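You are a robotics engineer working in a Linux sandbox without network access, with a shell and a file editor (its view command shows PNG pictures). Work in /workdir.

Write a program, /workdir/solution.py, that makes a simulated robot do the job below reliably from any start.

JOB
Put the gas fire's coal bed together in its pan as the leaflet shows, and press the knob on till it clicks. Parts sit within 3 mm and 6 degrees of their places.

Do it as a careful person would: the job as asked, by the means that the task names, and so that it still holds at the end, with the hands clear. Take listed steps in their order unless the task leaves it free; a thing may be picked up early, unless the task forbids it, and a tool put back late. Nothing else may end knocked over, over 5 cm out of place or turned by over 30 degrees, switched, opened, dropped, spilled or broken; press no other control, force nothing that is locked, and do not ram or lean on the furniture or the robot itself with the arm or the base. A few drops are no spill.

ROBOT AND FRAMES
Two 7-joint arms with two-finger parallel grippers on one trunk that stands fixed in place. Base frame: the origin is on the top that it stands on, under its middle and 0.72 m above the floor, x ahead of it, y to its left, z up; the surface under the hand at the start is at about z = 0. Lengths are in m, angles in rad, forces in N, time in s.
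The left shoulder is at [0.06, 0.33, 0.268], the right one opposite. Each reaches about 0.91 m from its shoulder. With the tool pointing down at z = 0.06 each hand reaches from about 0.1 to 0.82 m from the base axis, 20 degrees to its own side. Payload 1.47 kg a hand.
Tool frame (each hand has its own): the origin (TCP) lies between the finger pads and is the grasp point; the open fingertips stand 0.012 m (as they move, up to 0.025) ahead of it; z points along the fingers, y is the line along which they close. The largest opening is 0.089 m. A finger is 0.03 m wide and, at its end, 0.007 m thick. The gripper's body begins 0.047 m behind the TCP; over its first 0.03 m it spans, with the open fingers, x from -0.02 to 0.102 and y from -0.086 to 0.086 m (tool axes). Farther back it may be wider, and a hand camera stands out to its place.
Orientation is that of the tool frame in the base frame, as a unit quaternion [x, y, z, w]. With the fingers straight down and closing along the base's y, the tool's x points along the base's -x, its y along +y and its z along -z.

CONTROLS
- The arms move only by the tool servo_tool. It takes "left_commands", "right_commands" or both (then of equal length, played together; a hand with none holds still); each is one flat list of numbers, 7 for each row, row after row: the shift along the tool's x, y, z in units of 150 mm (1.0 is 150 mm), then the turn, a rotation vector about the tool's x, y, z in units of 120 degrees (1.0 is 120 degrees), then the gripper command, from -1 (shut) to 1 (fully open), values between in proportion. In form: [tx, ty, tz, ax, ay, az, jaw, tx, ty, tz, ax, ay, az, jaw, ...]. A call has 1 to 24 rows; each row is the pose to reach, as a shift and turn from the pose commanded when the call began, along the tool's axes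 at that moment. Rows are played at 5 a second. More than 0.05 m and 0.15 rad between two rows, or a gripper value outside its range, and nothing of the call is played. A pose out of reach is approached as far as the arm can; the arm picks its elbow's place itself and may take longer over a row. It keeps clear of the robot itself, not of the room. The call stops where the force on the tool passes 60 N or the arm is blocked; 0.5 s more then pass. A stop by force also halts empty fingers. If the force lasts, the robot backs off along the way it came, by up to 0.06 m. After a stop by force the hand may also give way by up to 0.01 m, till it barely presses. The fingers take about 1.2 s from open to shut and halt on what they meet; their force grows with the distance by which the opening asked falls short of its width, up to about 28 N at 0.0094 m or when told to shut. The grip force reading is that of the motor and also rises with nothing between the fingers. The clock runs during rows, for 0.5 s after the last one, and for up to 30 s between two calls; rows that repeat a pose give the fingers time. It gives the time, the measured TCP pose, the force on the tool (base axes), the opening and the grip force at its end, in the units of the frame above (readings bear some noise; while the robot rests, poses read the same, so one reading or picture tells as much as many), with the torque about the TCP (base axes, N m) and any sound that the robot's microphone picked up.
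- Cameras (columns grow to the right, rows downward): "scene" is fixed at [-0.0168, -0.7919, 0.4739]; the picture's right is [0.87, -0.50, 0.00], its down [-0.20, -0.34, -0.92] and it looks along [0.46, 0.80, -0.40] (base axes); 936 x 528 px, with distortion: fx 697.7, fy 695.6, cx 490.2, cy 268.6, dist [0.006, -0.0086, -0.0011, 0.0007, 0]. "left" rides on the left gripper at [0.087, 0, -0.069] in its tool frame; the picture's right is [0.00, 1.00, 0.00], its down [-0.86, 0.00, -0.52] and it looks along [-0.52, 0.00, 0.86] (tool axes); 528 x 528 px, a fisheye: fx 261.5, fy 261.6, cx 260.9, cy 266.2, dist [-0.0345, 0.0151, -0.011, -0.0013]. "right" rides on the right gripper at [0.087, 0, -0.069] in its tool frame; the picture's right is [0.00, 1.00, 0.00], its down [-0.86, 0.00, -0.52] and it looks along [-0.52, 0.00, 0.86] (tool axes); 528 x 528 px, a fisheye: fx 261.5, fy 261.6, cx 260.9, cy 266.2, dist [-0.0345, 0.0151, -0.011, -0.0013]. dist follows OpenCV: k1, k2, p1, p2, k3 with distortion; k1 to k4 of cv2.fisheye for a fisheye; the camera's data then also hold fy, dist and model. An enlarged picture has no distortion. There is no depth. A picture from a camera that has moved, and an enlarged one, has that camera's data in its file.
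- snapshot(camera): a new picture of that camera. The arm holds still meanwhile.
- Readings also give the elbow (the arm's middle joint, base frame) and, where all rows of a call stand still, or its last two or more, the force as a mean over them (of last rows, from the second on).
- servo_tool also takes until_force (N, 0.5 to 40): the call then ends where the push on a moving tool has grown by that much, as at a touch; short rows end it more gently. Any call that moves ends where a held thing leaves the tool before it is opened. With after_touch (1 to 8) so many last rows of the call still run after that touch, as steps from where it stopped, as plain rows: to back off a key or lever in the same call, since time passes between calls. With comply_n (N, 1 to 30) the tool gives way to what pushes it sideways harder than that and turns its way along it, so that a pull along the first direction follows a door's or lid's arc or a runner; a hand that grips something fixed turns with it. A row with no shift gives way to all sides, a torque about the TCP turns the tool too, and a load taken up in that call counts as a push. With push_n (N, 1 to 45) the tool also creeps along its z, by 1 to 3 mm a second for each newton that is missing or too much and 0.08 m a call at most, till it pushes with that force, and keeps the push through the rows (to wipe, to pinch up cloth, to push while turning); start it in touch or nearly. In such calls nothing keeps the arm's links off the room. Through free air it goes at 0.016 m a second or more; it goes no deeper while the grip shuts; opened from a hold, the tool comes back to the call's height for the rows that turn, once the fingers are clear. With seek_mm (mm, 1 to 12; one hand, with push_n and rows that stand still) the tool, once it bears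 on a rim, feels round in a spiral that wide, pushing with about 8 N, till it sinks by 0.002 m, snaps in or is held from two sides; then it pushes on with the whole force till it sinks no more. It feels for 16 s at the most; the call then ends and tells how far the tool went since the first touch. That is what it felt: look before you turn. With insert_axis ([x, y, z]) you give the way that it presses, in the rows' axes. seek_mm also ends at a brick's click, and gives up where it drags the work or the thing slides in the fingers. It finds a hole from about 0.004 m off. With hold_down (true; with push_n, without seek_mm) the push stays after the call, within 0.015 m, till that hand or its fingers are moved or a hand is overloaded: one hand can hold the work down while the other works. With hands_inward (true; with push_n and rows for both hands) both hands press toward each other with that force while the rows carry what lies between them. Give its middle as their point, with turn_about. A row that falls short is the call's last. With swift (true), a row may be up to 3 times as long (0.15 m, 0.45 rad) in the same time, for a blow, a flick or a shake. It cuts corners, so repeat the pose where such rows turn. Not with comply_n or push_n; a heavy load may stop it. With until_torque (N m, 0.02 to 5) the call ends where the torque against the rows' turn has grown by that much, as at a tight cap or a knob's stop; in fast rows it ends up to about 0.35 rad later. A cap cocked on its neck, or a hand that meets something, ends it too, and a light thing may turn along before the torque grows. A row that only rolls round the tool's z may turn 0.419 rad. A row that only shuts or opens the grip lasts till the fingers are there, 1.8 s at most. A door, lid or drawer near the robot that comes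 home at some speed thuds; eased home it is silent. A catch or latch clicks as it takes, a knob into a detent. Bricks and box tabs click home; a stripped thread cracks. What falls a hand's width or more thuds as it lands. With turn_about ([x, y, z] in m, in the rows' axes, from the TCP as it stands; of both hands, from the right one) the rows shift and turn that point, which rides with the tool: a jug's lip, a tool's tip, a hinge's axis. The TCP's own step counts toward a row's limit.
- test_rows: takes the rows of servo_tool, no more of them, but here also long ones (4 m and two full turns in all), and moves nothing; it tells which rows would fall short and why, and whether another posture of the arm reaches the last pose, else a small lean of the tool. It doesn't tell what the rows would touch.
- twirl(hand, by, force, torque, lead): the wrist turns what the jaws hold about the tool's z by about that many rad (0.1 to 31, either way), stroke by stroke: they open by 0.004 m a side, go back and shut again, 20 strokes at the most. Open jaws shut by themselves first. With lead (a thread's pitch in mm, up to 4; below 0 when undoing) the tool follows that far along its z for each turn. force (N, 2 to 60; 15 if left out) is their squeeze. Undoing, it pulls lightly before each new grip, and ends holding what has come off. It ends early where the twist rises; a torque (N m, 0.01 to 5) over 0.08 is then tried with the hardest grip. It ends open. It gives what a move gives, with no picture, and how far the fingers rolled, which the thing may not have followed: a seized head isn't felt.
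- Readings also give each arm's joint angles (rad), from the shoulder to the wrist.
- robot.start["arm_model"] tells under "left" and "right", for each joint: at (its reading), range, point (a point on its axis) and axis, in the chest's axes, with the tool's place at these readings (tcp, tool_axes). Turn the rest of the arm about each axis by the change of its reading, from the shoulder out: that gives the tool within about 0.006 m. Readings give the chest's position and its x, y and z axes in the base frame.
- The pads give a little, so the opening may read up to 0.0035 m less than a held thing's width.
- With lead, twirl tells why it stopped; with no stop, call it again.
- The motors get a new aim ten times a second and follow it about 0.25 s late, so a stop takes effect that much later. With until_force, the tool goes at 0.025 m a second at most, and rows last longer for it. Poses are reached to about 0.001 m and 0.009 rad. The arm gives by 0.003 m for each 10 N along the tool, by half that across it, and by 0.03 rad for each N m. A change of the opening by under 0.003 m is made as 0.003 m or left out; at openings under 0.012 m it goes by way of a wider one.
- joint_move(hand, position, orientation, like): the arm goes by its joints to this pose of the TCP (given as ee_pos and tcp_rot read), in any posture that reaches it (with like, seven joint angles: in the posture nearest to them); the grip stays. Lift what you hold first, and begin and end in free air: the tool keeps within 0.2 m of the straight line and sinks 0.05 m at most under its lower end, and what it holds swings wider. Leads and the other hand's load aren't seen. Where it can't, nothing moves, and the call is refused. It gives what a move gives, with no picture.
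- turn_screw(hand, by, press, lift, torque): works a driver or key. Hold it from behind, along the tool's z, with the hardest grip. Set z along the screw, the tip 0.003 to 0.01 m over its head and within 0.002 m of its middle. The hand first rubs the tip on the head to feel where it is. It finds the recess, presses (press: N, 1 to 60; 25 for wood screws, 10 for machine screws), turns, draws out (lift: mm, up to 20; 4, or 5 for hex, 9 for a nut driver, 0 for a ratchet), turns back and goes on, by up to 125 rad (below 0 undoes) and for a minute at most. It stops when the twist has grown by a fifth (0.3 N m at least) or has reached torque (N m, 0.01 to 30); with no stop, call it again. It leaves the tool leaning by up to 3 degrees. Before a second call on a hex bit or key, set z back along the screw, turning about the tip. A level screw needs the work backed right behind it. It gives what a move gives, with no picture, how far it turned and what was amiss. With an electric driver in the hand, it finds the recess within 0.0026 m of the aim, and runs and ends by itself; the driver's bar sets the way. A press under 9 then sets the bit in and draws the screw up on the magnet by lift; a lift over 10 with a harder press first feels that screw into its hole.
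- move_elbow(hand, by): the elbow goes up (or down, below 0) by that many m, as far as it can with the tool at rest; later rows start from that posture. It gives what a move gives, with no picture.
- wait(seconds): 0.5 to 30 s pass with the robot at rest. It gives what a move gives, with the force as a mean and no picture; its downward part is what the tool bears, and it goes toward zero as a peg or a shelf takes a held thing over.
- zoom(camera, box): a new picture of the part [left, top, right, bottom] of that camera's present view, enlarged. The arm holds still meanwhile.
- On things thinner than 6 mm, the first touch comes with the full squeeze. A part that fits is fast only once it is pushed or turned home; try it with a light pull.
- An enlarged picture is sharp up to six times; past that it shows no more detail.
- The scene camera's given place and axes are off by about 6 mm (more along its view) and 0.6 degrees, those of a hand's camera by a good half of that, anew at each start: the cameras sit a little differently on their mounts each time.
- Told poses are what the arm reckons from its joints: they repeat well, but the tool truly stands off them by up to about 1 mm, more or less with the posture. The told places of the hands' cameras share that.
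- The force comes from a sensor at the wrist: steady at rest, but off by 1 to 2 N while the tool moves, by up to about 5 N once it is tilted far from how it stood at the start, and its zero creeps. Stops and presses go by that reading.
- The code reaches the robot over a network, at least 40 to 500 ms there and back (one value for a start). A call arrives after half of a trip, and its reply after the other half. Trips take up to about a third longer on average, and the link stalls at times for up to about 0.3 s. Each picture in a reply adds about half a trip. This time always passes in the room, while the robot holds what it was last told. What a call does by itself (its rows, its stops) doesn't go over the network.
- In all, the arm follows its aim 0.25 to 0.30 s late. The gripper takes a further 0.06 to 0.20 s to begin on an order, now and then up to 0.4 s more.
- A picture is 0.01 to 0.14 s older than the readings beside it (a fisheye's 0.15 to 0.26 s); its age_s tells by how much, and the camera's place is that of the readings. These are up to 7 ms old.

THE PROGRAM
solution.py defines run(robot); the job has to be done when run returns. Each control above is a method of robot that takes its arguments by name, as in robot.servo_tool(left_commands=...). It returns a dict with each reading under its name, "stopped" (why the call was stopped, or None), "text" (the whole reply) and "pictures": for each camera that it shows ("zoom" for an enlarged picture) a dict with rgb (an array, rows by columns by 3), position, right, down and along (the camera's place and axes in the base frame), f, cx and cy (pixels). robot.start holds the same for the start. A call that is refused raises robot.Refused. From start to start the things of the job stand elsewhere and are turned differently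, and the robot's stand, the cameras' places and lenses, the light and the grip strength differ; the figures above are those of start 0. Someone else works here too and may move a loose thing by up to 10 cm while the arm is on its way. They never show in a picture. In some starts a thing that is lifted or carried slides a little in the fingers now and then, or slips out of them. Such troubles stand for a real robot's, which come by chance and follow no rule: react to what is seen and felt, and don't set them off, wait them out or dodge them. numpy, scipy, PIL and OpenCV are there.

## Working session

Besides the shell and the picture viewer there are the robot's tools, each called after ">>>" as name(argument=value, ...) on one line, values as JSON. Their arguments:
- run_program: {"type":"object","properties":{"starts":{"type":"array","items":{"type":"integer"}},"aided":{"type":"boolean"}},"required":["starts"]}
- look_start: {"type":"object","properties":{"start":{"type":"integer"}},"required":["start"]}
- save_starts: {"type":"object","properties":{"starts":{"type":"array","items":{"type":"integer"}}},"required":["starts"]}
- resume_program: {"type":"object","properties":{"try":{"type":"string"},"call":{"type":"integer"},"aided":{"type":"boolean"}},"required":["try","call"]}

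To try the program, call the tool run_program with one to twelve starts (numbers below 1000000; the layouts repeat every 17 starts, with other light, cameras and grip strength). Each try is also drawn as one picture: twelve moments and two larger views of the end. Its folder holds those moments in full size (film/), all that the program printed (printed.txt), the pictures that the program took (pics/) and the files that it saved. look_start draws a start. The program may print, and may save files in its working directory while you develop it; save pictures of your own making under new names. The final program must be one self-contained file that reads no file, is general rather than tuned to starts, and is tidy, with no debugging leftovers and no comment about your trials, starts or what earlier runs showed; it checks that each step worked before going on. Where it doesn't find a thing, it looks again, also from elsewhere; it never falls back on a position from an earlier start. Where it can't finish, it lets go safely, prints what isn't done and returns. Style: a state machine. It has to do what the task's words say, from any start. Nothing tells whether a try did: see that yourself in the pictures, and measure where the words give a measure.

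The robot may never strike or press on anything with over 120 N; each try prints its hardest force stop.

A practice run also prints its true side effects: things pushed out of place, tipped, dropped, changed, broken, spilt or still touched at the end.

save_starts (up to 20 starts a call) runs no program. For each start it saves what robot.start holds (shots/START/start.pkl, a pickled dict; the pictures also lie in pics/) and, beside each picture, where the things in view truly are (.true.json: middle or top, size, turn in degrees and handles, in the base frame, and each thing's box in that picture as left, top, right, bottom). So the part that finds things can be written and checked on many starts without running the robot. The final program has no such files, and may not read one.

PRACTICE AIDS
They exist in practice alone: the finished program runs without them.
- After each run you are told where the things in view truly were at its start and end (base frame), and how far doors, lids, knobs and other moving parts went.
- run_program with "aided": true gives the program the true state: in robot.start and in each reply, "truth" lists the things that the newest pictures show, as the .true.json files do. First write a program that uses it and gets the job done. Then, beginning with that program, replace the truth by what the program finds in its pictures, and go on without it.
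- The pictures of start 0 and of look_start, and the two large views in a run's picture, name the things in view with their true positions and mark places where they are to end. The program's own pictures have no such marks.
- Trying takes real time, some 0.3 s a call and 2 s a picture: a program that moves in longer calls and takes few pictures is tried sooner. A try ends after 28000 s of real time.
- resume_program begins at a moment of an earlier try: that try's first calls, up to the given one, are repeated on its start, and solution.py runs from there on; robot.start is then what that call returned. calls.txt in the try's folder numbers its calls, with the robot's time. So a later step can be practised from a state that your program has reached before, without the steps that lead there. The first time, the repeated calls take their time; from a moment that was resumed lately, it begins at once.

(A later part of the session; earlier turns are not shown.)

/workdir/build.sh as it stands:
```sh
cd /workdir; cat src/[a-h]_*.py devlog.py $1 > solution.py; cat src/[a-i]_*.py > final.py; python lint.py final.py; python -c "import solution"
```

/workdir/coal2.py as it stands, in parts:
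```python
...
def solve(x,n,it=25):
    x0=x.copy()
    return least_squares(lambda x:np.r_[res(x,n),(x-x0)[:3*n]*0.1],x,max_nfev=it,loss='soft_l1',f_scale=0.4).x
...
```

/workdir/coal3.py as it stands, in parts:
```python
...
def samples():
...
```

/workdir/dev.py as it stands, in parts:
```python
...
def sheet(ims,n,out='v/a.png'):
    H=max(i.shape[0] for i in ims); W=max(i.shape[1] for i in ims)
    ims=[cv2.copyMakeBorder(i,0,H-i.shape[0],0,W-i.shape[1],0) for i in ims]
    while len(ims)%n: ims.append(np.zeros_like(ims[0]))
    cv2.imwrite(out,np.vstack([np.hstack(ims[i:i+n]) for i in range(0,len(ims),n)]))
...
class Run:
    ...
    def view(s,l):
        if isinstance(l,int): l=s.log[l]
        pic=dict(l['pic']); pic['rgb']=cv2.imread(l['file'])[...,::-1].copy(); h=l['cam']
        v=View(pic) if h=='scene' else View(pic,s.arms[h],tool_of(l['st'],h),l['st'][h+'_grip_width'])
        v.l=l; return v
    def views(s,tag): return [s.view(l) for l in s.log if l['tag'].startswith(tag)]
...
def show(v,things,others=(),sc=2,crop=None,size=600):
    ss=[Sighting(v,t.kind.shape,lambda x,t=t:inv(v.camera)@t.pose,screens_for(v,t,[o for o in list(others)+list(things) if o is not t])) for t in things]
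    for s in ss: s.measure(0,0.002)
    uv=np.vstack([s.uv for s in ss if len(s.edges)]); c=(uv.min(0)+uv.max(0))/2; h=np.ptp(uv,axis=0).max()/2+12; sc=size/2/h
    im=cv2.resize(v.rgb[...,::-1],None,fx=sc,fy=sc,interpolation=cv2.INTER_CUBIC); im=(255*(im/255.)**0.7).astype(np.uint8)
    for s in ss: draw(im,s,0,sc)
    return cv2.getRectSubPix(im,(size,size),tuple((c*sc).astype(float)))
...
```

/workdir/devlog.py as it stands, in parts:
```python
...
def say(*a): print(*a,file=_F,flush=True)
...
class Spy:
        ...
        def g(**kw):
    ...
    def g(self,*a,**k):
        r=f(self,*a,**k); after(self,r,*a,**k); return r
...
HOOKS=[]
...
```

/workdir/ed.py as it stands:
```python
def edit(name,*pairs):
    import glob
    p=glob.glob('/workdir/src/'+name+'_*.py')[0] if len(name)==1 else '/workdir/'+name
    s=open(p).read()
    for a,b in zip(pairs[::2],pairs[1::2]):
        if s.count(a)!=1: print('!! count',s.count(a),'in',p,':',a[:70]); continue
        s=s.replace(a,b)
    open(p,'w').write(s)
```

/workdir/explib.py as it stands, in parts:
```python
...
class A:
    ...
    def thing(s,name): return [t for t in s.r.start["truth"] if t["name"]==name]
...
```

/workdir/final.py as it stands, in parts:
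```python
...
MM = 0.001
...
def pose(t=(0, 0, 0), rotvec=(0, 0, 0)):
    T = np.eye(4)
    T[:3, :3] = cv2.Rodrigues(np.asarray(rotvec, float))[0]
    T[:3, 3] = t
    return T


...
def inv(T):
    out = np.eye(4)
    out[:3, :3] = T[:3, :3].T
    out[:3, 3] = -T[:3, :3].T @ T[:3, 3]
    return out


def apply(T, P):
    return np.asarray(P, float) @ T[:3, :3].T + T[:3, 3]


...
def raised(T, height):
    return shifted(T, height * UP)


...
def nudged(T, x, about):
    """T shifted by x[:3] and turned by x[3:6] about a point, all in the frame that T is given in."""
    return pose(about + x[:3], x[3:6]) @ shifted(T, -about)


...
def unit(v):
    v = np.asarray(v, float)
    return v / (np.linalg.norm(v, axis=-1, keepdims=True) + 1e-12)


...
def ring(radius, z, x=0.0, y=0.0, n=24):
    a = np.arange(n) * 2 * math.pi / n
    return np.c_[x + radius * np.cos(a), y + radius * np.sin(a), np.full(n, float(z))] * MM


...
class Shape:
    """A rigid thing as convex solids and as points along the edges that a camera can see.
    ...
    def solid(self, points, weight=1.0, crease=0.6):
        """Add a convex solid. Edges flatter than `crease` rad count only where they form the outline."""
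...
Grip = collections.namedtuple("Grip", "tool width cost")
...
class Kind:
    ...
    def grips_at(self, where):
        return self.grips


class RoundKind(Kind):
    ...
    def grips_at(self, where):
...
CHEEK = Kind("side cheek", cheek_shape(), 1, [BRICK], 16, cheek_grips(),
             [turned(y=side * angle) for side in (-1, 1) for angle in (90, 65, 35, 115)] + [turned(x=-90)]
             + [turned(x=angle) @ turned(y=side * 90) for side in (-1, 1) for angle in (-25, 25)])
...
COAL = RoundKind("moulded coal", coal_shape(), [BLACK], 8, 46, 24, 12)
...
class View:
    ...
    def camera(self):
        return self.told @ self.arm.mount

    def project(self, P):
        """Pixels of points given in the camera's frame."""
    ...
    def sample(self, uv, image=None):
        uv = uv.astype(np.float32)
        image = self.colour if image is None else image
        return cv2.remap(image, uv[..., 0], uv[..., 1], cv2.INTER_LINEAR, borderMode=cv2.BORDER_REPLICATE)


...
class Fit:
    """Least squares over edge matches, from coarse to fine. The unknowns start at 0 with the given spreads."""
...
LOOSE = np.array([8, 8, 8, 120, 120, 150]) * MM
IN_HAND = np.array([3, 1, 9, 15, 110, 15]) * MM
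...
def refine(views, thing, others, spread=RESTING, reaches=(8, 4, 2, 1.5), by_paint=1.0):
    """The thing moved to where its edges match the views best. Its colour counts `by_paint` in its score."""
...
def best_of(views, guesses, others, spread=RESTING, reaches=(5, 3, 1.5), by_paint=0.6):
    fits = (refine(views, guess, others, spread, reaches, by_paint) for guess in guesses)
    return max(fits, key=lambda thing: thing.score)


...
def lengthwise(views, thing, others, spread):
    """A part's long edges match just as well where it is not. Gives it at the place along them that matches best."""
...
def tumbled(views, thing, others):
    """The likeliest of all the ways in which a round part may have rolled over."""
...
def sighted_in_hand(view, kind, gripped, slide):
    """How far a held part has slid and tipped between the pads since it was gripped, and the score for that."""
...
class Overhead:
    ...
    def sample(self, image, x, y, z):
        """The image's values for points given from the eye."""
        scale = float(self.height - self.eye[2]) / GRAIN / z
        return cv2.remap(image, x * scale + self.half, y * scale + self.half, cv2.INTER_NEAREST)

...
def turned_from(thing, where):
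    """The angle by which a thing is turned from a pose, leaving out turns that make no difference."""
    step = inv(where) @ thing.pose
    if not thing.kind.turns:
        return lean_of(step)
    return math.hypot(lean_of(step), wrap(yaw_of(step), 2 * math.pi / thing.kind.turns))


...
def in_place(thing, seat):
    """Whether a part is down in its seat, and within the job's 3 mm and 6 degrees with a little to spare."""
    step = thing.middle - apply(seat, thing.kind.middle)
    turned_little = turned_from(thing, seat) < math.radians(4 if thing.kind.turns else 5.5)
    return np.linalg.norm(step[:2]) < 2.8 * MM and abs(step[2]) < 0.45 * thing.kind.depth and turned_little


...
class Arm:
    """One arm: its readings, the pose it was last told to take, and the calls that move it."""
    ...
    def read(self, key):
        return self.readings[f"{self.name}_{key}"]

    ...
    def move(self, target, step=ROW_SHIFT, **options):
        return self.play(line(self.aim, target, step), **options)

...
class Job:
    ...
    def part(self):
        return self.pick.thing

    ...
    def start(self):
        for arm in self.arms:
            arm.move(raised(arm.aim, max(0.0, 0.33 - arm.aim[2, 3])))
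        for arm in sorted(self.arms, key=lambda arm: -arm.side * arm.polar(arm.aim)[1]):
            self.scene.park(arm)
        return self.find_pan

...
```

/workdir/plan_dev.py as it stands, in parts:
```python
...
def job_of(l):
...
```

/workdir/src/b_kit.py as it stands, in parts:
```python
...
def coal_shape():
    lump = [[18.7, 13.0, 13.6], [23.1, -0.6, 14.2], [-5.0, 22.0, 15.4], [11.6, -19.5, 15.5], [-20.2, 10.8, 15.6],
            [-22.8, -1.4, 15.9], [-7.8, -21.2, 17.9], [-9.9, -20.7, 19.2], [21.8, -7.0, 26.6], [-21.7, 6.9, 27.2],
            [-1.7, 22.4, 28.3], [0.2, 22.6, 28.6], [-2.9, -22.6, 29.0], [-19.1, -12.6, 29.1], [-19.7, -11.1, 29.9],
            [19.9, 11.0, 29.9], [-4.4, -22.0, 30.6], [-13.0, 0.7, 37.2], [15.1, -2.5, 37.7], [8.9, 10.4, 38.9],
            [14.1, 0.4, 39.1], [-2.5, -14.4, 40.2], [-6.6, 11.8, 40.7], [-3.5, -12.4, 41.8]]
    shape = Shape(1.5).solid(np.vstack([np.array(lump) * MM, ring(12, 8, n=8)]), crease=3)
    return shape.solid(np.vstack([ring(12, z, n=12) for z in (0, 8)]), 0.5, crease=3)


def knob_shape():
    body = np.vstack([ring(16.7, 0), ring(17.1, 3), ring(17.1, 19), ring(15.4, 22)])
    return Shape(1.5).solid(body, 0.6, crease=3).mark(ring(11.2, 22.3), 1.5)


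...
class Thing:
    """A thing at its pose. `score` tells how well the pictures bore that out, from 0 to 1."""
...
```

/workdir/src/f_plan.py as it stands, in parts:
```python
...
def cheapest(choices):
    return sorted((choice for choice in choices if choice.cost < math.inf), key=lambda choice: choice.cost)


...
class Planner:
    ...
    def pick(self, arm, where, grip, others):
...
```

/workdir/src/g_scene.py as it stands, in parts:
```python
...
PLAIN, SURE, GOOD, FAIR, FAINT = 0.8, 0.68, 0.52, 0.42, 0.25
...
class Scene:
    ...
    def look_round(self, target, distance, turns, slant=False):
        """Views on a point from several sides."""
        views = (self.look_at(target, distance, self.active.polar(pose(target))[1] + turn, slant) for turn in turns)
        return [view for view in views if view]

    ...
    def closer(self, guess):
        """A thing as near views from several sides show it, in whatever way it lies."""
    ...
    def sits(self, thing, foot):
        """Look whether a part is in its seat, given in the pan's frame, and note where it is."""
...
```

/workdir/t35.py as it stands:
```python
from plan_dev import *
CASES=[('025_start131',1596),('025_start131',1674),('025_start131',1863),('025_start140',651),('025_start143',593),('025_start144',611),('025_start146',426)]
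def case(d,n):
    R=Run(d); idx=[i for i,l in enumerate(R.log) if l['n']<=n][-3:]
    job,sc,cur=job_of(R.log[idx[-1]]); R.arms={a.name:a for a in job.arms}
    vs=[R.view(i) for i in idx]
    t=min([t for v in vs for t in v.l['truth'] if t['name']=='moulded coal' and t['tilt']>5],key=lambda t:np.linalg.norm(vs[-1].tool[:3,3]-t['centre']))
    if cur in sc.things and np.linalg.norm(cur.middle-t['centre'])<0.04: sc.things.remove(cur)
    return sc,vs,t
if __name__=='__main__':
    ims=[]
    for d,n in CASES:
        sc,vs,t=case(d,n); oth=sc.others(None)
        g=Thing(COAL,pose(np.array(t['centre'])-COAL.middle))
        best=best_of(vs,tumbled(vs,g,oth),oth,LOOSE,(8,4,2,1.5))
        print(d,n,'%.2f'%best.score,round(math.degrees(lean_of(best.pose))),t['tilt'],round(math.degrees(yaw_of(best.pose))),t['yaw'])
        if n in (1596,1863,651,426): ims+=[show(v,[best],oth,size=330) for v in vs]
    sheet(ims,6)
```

```bash
cd /workdir && cat > coal4.py <<'E'
from coal3 import *
from scipy.optimize import least_squares
from scipy.sparse import lil_matrix
S=samples(); P=pickle.load(open('coalposes.pkl','rb'))
a=np.arange(96)*2*np.pi/96; D=np.c_[np.cos(a),np.sin(a)]; a2=np.arange(144)*2*np.pi/144; N=np.c_[np.cos(a2),np.sin(a2)].astype(np.float32)
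V0=COAL.shape.solids[0][0]/MM; V0=V0[V0[:,2]>9]
C=[];G=[];views=[]
for i,(d,k,sc,vs,t,oth) in enumerate(S):
    for v in vs:
        c=apply(P[i],(0,0,0.022)); z=unit(c-v.camera[:3,3]); x=unit(np.cross(z,(1,.3,0))); T=np.eye(4); T[:3,:3]=np.c_[x,np.cross(z,x),z]; T[:3,3]=v.camera[:3,3]
        C.append(T); G.append(i); views.append((v,np.linalg.norm(c-T[:3,3])))
G=np.array(G); Ci=np.array([inv(T) for T in C]); dist=np.array([d for _,d in views])
def sd(V,r,x,pts):
    T=Ci@np.array([P[i]@nudged(pose(),x[i]*(.001,.001,.001,.04,.04,.04),np.array([0,0,.022])) for i in range(len(P))])[G]; out=[]
    for W in (V*MM,np.vstack([ring(r[0],r[1]),ring(r[0],14)])):
        Q=np.einsum('vij,nj->vni',T[:,:3,:3],W)+T[:,None,:3,3]; h=((Q[...,:2]/Q[...,2:]*dist[:,None,None]/MM)@N.T).max(1)
        out.append((pts-h[:,None].astype(np.float32)).max(2))
    return np.minimum(*out).astype(float)
def measure(V,r,x,band):
    rr=np.arange(12,30,0.1); pts=np.zeros((len(G),96,2)); W=np.zeros((len(G),96)); R=np.full((len(G),96),22.)
    for _ in range(4): R-=sd(V,r,x,(R[...,None]*D)@N.T)
    for j,(v,d) in enumerate(views):
        Q=np.dstack([D[:,None]*rr[None,:,None]*MM,np.full((96,len(rr)),d)]); uv=v.project(apply(inv(v.camera)@C[j],Q))
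        c=cv2.GaussianBlur(v.sample(uv),(13,1),3); g=np.linalg.norm(np.gradient(c*(0.5,1,1),axis=1),axis=2)*np.exp(-0.5*((rr-R[j][:,None])/band)**4)
        pts[j]=D*rr[g.argmax(1)][:,None]; W[j]=np.minimum(1,g.max(1)/np.median(g.max(1)))**2
    return (pts@N.T).astype(np.float32),W
V=np.vstack([V0,ring(14,7,n=10)/MM]); r=np.array([12.,0]); x=np.zeros((len(P),6))
def fit(V,r,x,pts,W,it):
    n=V.size+2; p0=np.r_[V.ravel(),r,x.ravel()]
    f=lambda p:(sd(p[:n-2].reshape(-1,3),p[n-2:n],p[n:].reshape(-1,6),pts)*W)
    p=p0.copy(); prior=np.r_[np.full(n,0.5),np.tile([2,2,2,8,8,8],len(P))]; base=np.r_[p0[:n],0*x.ravel()]
    for _ in range(it):
        r0=f(p); J=np.zeros(r0.shape+(len(p),))
        for i in range(n): q=p.copy(); q[i]+=0.05; J[...,i]=(f(q)-r0)/0.05
        for i in range(6): q=p.copy(); q[n+i::6]+=0.05; J[np.arange(len(G)),:,n+6*G+i]=(f(q)-r0)/0.05
        J=J.reshape(-1,len(p)); r0=r0.ravel(); w=1/(1+(r0/0.4)**2)
        p-=np.linalg.solve(J.T@(J*w[:,None])+np.diag(prior**2),J.T@(w*r0)+prior**2*(p-base))
    return p[:n-2].reshape(-1,3),p[n-2:n],p[n:].reshape(-1,6)
cost=lambda V: np.log1p((sd(V,r,x,pts)*W/0.4)**2).mean()
for band in (3.5,2.5,1.5):
    pts,W=measure(V,r,x,band); print(round(cost(V),4),end='>'); V,r,x=fit(V,r,x,pts,W,6); print(round(cost(V),4),r)
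while len(V)>25:
    c=[cost(np.delete(V,j,0)) for j in range(len(V))]; V=np.delete(V,np.argmin(c),0); V,r,x=fit(V,r,x,pts,W,4); print(len(V),round(cost(V),4),end='; ')
    pickle.dump((V,r,x),open('coalv_%d.pkl'%len(V),'wb'))
E
time python coal4.py; python - <<'E'
import pickle,numpy as np
for n in (28,):
    V,r,x=pickle.load(open('/workdir/coalv_%d.pkl'%n,'rb')); V=V[np.argsort(V[:,2])]; print(r,V.round(1).tolist())
E
```

```text
0.6259>0.3881 [11.555  0.706]
0.378>0.3701 [11.522  0.682]
0.3165>0.3145 [11.5    0.647]
33 0.3139; 32 0.3138; 31 0.3144; 30 0.3147; 29 0.3164; 28 0.3187; 27 0.3197; 26 0.3217; 25 0.3287; [11.5007004   0.65316161] [[14.9, 4.6, 7.7], [-1.8, -15.8, 7.8], [-11.3, 10.7, 7.9], [13.5, -9.3, 7.9], [-14.7, 0.9, 8.0], [8.0, 14.3, 8.2], [-13.5, -10.6, 9.6], [18.3, 13.1, 13.5], [23.0, -0.5, 14.7], [-5.1, 21.8, 15.2], [-19.8, 10.9, 15.3], [11.6, -19.3, 15.3], [-22.8, -1.5, 15.9], [-8.8, -20.8, 18.0], [-21.8, 6.7, 27.0], [21.5, -7.0, 27.4], [-2.6, 21.8, 28.2], [0.6, 22.2, 28.5], [-2.5, -22.4, 29.5], [-5.1, -22.1, 29.6], [-19.4, -12.0, 29.6], [19.7, 10.8, 30.0], [-13.7, -1.1, 36.4], [13.8, -2.4, 38.6], [14.1, -0.4, 38.9], [8.4, 10.3, 39.0], [-6.4, 11.6, 40.6], [-2.9, -12.9, 41.5]]
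real	0m50.225s
user	0m55.827s
sys	0m0.545s
```

```bash
cd /workdir && python - <<'E'
import pickle,numpy as np,re,textwrap
V,r,x=pickle.load(open('coalv_26.pkl','rb')); V=V[np.argsort(V[:,2])]; V[:6,2]=8.0
items=[str(v).replace(' ','\0') for v in V.round(1).tolist()]
txt=textwrap.fill('lump = ['+', '.join(items)+']',118,initial_indent='    ',subsequent_indent='            ',break_on_hyphens=False).replace('\0',' ')
s=open('src/b_kit.py').read()
a=s.index('    lump = [['); b=s.index('def knob_shape')
s=s[:a]+txt+'''
    shape = Shape(1.5).solid(np.array(lump) * MM, crease=3)
    shape.edges[shape.edges[:, 2] < 9.7 * MM, 13] *= 0.3
    return shape.solid(np.vstack([ring(11.4, 0, n=16), ring(12, 13, n=16)]), crease=3)


'''+s[b:]
open('src/b_kit.py','w').write(s)
E
cat > coal5.py <<'E'
from coal3 import *
import time
P=pickle.load(open('coalposes.pkl','rb')); t0=time.process_time()
for (d,k,sc,vs,t,oth),T in list(zip(samples(),P))[int(sys.argv[1])::2]:
    g=Thing(COAL,pose(np.array(t['centre'])+(0.003,-0.003,0.004)-COAL.middle)); sc.things=[o for o in oth if o not in sc.robot_parts]
    it=iter([vs[:2],vs[2:]]); sc.look_round=lambda *a,**k: next(it)
    b=sc.closer(g); tr=refine(vs,Thing(COAL,T),oth,LOOSE,(3,1.5),0.6)
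    print(t['tilt'],'%.2f/%.2f'%(b.score,tr.score),'e%d'%round(math.degrees(turned_from(b,T))),end=' | ')
print(time.process_time()-t0)
E
python - <<'E'
from ed import edit
edit('g','views += self.look_round(thing.middle, distance, (0.0,))','views += self.look_round(thing.middle, distance, (-1.9, 0.0, 1.9), slant=True)')
E
export OMP_NUM_THREADS=1; python coal5.py 0 & python coal5.py 1; wait
```

```text
62 0.82/0.82 e0 | 94 0.76/0.76 e0 | 135 0.84/0.84 e1 | 55 0.84/0.84 e1 | 66 0.83/0.83 e1 | 123 0.88/0.87 e1 | 123 0.87/0.87 e1 | 51 0.53/0.81 e50 | 0 0.90/0.89 e0 | 52 0.57/0.85 e52 | 0 0.92/0.86 e1 | 123 0.80/0.80 e1 | 62 0.83/0.83 e1 | 174 0.83/0.83 e1 | 124.54952657899999
0 0.93/0.85 e1 | 0 0.92/0.84 e1 | 123 0.79/0.78 e0 | 153 0.58/0.75 e4 | 174 0.60/0.86 e3 | 123 0.86/0.86 e1 | 153 0.84/0.84 e1 | 72 0.86/0.86 e1 | 123 0.85/0.84 e1 | 82 0.87/0.86 e1 | 112 0.86/0.86 e1 | 145 0.75/0.74 e2 | 94 0.78/0.78 e0 | 52 0.59/0.85 e1 | 125.554781999
```

```bash
cd /workdir && python - <<'E'
from ed import edit
edit('d','''    if thing.kind.turns:
        return []
    turns = Rotation.random(500, np.random.default_rng(0)).as_rotvec()
    starts = [Thing(thing.kind, nudged(thing.pose, np.r_[0, 0, 0, turn], thing.middle)) for turn in turns]
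    rough = [refine(views, start, others, LOOSE * (1, 1, 1, 2, 2, 2), (3,)) for start in starts]
    return sorted(rough, key=lambda found: -found.score)[:16]
''','''    for turns in Rotation.random(2000, np.random.default_rng(0)).as_rotvec().reshape(5, -1, 3):
        starts = [Thing(thing.kind, nudged(thing.pose, np.r_[0, 0, 0, turn], thing.middle)) for turn in turns]
        rough = [refine(views, start, others, LOOSE * (1, 1, 1, 2, 2, 2), (3,)) for start in starts]
        rough.sort(key=lambda found: -found.score)
        thing = best_of(views, [thing] + rough[:24], others, LOOSE, (4, 3, 3, 2, 1.5))
        if thing.score > SURE:
            break
    return thing
''')
edit('g','''            lying = best_of(views, [guess, thing] + tumbled(views, thing, others), others, LOOSE, (8, 4, 2, 1.5))
            lying = lengthwise(views, lying, others, LOOSE)
''','''            lying = best_of(views, [guess, thing], others, LOOSE, (8, 4, 2, 1.5))
            lying = lengthwise(views, lying, others, LOOSE) if kind.turns else tumbled(views, lying, others)
''')
E
export OMP_NUM_THREADS=1; python coal5.py 0 & python coal5.py 1; wait
```

```text
0 0.93/0.85 e1 | 0 0.92/0.84 e1 | Traceback (most recent call last):
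  File "/workdir/coal5.py", line 7, in <module>
    b=sc.closer(g); tr=refine(vs,Thing(COAL,T),oth,LOOSE,(3,1.5),0.6)
  File "/workdir/src/g_scene.py", line 177, in closer
    lying = lengthwise(views, lying, others, LOOSE) if kind.turns else tumbled(views, lying, others)
                                                                       ~~~~~~~^^^^^^^^^^^^^^^^^^^^^^
  File "/workdir/src/d_find.py", line 118, in tumbled
    if thing.score > SURE:
                     ^^^^
NameError: name 'SURE' is not defined
Traceback (most recent call last):
  File "/workdir/coal5.py", line 7, in <module>
    b=sc.closer(g); tr=refine(vs,Thing(COAL,T),oth,LOOSE,(3,1.5),0.6)
  File "/workdir/src/g_scene.py", line 177, in closer
    lying = lengthwise(views, lying, others, LOOSE) if kind.turns else tumbled(views, lying, others)
                                                                       ~~~~~~~^^^^^^^^^^^^^^^^^^^^^^
  File "/workdir/src/d_find.py", line 118, in tumbled
    if thing.score > SURE:
                     ^^^^
NameError: name 'SURE' is not defined
```

```bash
cd /workdir && python - <<'E'
from ed import edit
edit('g','PLAIN, SURE, GOOD, FAIR, FAINT = 0.8, 0.68, 0.52, 0.42, 0.25\n','')
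edit('d','BLANK = 0.3\n','BLANK = 0.3\nPLAIN, SURE, GOOD, FAIR, FAINT = 0.8, 0.68, 0.52, 0.42, 0.25\n')
E
export OMP_NUM_THREADS=1; python coal5.py 0 & python coal5.py 1; wait; sed -i 's/best=best_of(vs,tumbled(vs,g,oth),oth,LOOSE,(8,4,2,1.5))/best=tumbled(vs,g,oth)/' t35.py; python t35.py
```

```text
62 0.82/0.82 e1 | 94 0.77/0.76 e1 | 135 0.84/0.84 e2 | 55 0.84/0.84 e1 | 66 0.83/0.83 e1 | 123 0.88/0.87 e1 | 123 0.87/0.87 e1 | 51 0.81/0.81 e1 | 0 0.90/0.89 e0 | 52 0.84/0.85 e0 | 0 0.92/0.86 e1 | 123 0.80/0.80 e1 | 62 0.82/0.83 e0 | 174 0.83/0.83 e1 | 118.125418075
0 0.93/0.85 e1 | 0 0.92/0.84 e1 | 123 0.78/0.78 e1 | 153 0.75/0.75 e4 | 174 0.86/0.86 e2 | 123 0.86/0.86 e1 | 153 0.84/0.84 e0 | 72 0.86/0.86 e1 | 123 0.85/0.84 e1 | 82 0.87/0.86 e1 | 112 0.86/0.86 e1 | 145 0.75/0.74 e2 | 94 0.77/0.78 e0 | 52 0.86/0.85 e1 | 118.142960314
025_start131 1596 0.77 66 66 63 65.0
025_start131 1674 0.80 67 66 -140 -142.0
025_start131 1863 0.85 71 72 130 130.0
025_start140 651 0.85 50 53 -62 -62.0
025_start143 593 0.79 125 128 -60 -62.0
025_start144 611 0.79 89 89 -8 -8.0
025_start146 426 0.73 78 75 28 43.0
```

```bash
cd /workdir && python - <<'E'
from ed import edit
edit('f','''    def picks(self):
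        return cheapest(self.pick(arm, self.thing.pose, grip, self.others)
                        for arm in self.scene.arms for grip in self.kind.grips_at(self.thing.pose))
''','''    def picks(self):
        """Where few of the part's own grips are free, slightly shifted and tipped ones are tried as well."""
        def free(grips):
            return cheapest(self.pick(arm, self.thing.pose, grip, self.others)
                            for grip in grips for arm in self.scene.arms)

        own = self.kind.grips_at(self.thing.pose)
        picks = free(own)
        return picks if len(picks) > 2 else picks + free(other for grip in own for other in varied(grip))
''','''def effort(arm, T):''','''def varied(grip):
    for aside, back, pitch in itertools.product((0, -1, 1), (0, 1), (0, -1, 1)):
        tool = grip.tool @ pose((0.006 * aside, 0, -0.004 * back), (0, 0.13 * pitch, 0))
        if aside or back or pitch:
            yield Grip(tool, grip.width, grip.cost + 4 * abs(aside) + 6 * back + 2 * abs(pitch))


def effort(arm, T):''')
edit('d','''    spread = IN_HAND if kind.turns else IN_HAND * (0.7, 1, 1, 3, 1, 8)
''','''    by_wedge = kind is CHEEK and view.opening > 0.03
    spread = IN_HAND * ((3, 5, 1, 3, 1, 15) if by_wedge else 1 if kind.turns else (0.7, 1, 1, 3, 1, 8))
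''','''    fits = [Fit([sighting], spread, (5, 3, 1.5, 1.5), slide)]
''','''    fits = [Fit([sighting], spread, (5, 3, 1.5, 1.5), slide)]
    if by_wedge:
        fits += [Fit([sighting], spread, (8, 5, 3, 1.5), (aside, 0, 0, 0, 0, twist))
                 for aside in (-0.01, 0.0, 0.01) for twist in (-0.3, -0.15, 0.15, 0.3)]
''')
edit('g','''            if seen.score > FAIR and in_place(seen, seat):
                return True
        return False
''','''            if seen.score > (0.6 if kind is COAL else FAIR) and in_place(seen, seat):
                return True
        seen = self.closer(thing)
        thing.pose, thing.score = seen.pose, seen.score
        return seen.score > GOOD and in_place(seen, self.pan.pose @ foot)
''')
edit('h','''        if not self.scene.sits(self.part, foot):
            return self.locate
''','''        if not self.scene.sits(self.part, foot):
            return self.choose if self.part.score > GOOD else self.look_again
''')
E
python t34.py 025_start131 025_start144 025_start146 025_start141 | grep moves | cut -c1-200
cat > t36.py <<'E'
from plan_dev import *
R=Run('025_start143')
for i,l in enumerate(R.log):
    if l['tag'].startswith(('lift side','hand_over side')) and 285<l['n']<420:
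        job,sc,cur=job_of(l); R.arms={a.name:a for a in job.arms}; v=R.view(i)
        if v.opening<0.045: continue
        x,s=sighted_in_hand(v,CHEEK,v.arm.gripped,np.zeros(6)); t=Thing(CHEEK,v.tool@nudged(v.arm.gripped,x,np.zeros(3)))
        print(l['n'],'%.2f'%s,round(math.degrees(x[5])),round(1000*min(np.linalg.norm(t.middle-q['centre']) for q in l['truth']),1),end=' | ')
E
python t36.py; grep -h -B3 "left the tool" runs/01[489]*/dev.txt | cut -c1-90 | head -30
```

```text
   moves [('left', np.float64(2.7), 'seat', np.float64(5.3)), ('left', np.float64(2.7), 'seat', np.float64(5.3)), ('left', np.float64(2.8), 'seat', np.float64(5.2))] near [(-0.008, 'coal support'), (0
   moves [] near [(0.005, 'leaflet'), (0.008, 'burner pan')]
   moves [('right', np.float64(25.9), 'table', np.float64(42.8)), ('left', np.float64(25.9), 'table', np.float64(43.5)), ('left', np.float64(24.9), 'table', np.float64(46.0))] near [(-0.002, 'burner p
   moves [('left', np.float64(3.6), 'seat', np.float64(3.6)), ('left', np.float64(3.6), 'seat', np.float64(3.7)), ('left', np.float64(3.6), 'seat', np.float64(3.7))] near [(-0.009, 'coal support'), (0
   moves [('right', np.float64(19.1), 'table', np.float64(61.8)), ('right', np.float64(25.1), 'table', np.float64(60.6)), ('right', np.float64(23.0), 'table', np.float64(63.0))] near [(-0.002, 'burner
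   moves [('right', np.float64(2.6), 'seat', np.float64(0.5)), ('left', np.float64(2.6), 'seat', np.float64(0.6)), ('right', np.float64(4.2), 'seat', np.float64(0.5))] near [(-0.016, 'burner pan'), (0
   moves [('left', np.float64(11.7), 'hand', np.float64(39.7)), ('left', np.float64(11.7), 'hand', np.float64(40.2)), ('left', np.float64(9.0), 'hand', np.float64(44.4))] near [(0.003, 'burner pan'), 
298 0.93 0 1.5 | 303 0.75 2 2.5 | 308 0.71 2 5.5 | 315 0.76 2 3.1 | 319 0.72 2 3.6 | 324 0.67 2 6.4 | 331 0.73 2 4.8 | 335 0.69 2 4.4 | 340 0.55 1 9.9 | 347 0.73 2 5.5 | 351 0.59 0 3.4 | 356 0.61 1 9.2 | 363 0.62 1 8.5 | 396 0.94 0 2.0 | 400 0.95 0 1.6 | 405 0.94 0 1.6 |     recheck True err [ 0.7  0.6 -0.2] tilt 0/0 dyaw 0
    held 0.88 slid [-1.2  0.1  1.7] [ 0.4 -0.7  0.1] err [-0.1  0.8 -1.6] tilt 1/1 dyaw 1
carry side cheek call 217 t 363 cpu 51
      STOPPED call 219 stopped in row 5 (left hand): the held thing left the tool; the com
--
    recheck True err [0.2 1.2 0.8] tilt 0/0 dyaw 0
grasp brass fret call 220 t 412 cpu 53
    recheck True err [0.2 1.  0.2] tilt 0/0 dyaw 0
      STOPPED call 226 stopped in row 3 (left hand): the held thing left the tool; the com
--
    recheck True err [-0.1  0.3 -0.2] tilt 0/0 dyaw 0
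grasp burner plaque call 94 t 201 cpu 49
    recheck True err [-0.5  0.2 -0.6] tilt 0/0 dyaw 0
      STOPPED call 100 stopped in row 3 (left hand): the held thing left the tool; the com
--
    recheck True err [0.6 0.7 0.5] tilt 0/0 dyaw -0
grasp burner plaque call 133 t 250 cpu 50
    recheck True err [ 0.2  0.3 -0.2] tilt 0/0 dyaw 0
      STOPPED call 139 stopped in row 2 (left hand): the held thing left the tool; the com
--
lift coal support call 288 t 459 cpu 62
    held 0.94 slid [-2.   0.1  1.7] [-0.2  0.1 -0.2] err [-3.2 -1.7 -2.1] tilt 90/0 dyaw -
carry coal support call 291 t 462 cpu 62
      STOPPED call 293 stopped in row 4 (left hand): the held thing left the tool; the com
--
lift coal support call 223 t 392 cpu 66
    held 0.91 slid [0.  0.2 1. ] [-0.3 -0.2  0. ] err [-1.9 -1.1 -1.3] tilt 0/0 dyaw 1
carry coal support call 226 t 395 cpu 66
      STOPPED call 228 stopped in row 5 (left hand): the held thing left the tool; the com
```

```bash
cd /workdir && cat >> t36.py <<'E'
        if l['n'] in (298,303,331,363): ims=globals().get('ims',[])+[show(v,[t],size=380)]
sheet(ims,4)
E
python t36.py >/dev/null
```

```text
(no output)
```

View /workdir/v/a.png

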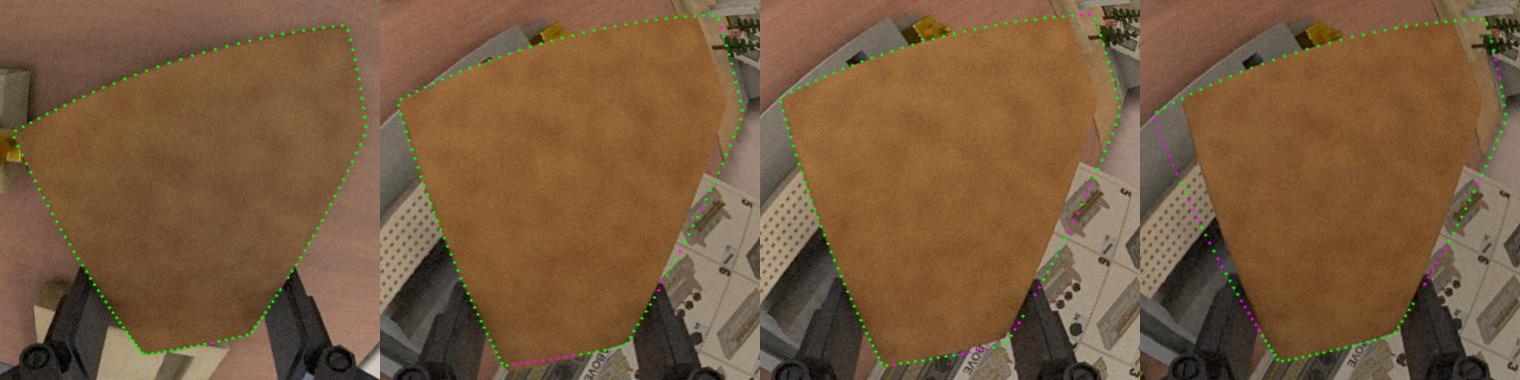

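```bash
cd /workdir && python - <<'E'
from ed import edit
edit('d','(3, 5, 1, 3, 1, 15) if by_wedge','(3, 5, 1, 15, 1, 15) if by_wedge',
'''(aside, 0, 0, 0, 0, twist))
                 for aside in (-0.01, 0.0, 0.01) for twist in (-0.3, -0.15, 0.15, 0.3)]''','''(0, 0.018 * roll, 0, roll, 0, twist))
                 for roll, twist in itertools.product(np.linspace(-0.3, 0.3, 5), repeat=2)]''')
E
python t36.py
cat > drop.py <<'E'

SALT,CHANCE=2,dict(plaque=0.3,support=0.3,cheek=0.4,fret=0.6,coal=0.3,knob=0.5)
_D={}
def _drop_hook(job,name,state):
    if "rng" not in _D:
        _D.update(rng=np.random.default_rng([SALT]+[abs(int(x*1e4)) for x in job.robot.start["left_ee_pos"]+job.robot.start["right_ee_pos"]]),done=set(),row=None)
        play=Arm.play
        def dropping(arm,poses,**k):
            if _D["row"] is None or not arm.load: return play(arm,poses,**k)
            row,_D["row"]=_D["row"],None
            play(arm,poses[:row],**k)
            say("    DROP",arm.load.kind.name,"row %d of %d"%(row,len(poses)),"at",(apply(arm.tool@arm.in_hand,arm.load.kind.middle)*1000).round(),"call",job.robot.n)
            arm.grip(arm.opening+0.007); arm.move(raised(arm.aim,0.03)); arm.grip(0.0); return False
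        Arm.play=dropping
    if name=="lift" and state.__name__=="carry" and job.step is not None and job.step not in _D["done"]:
        _D["done"].add(job.step); u,share=_D["rng"].uniform(size=2)
        if u<CHANCE[job.part.kind.name.split()[-1]]: _D["row"]=1+int(share*8)
HOOKS.append(_drop_hook)
E
sh build.sh drop.py
```

```text
298 0.93 0 1.5 | 303 0.93 0 2.0 | 308 0.94 0 1.6 | 315 0.94 0 1.9 | 319 0.93 0 2.0 | 324 0.71 2 4.3 | 331 0.71 2 4.1 | 335 0.93 0 1.7 | 340 0.94 0 1.9 | 347 0.74 2 3.7 | 351 0.94 0 1.6 | 356 0.93 0 1.4 | 363 0.89 0 1.6 | 396 0.94 0 2.0 | 400 0.95 0 1.6 | 405 0.94 0 1.6 | 
```

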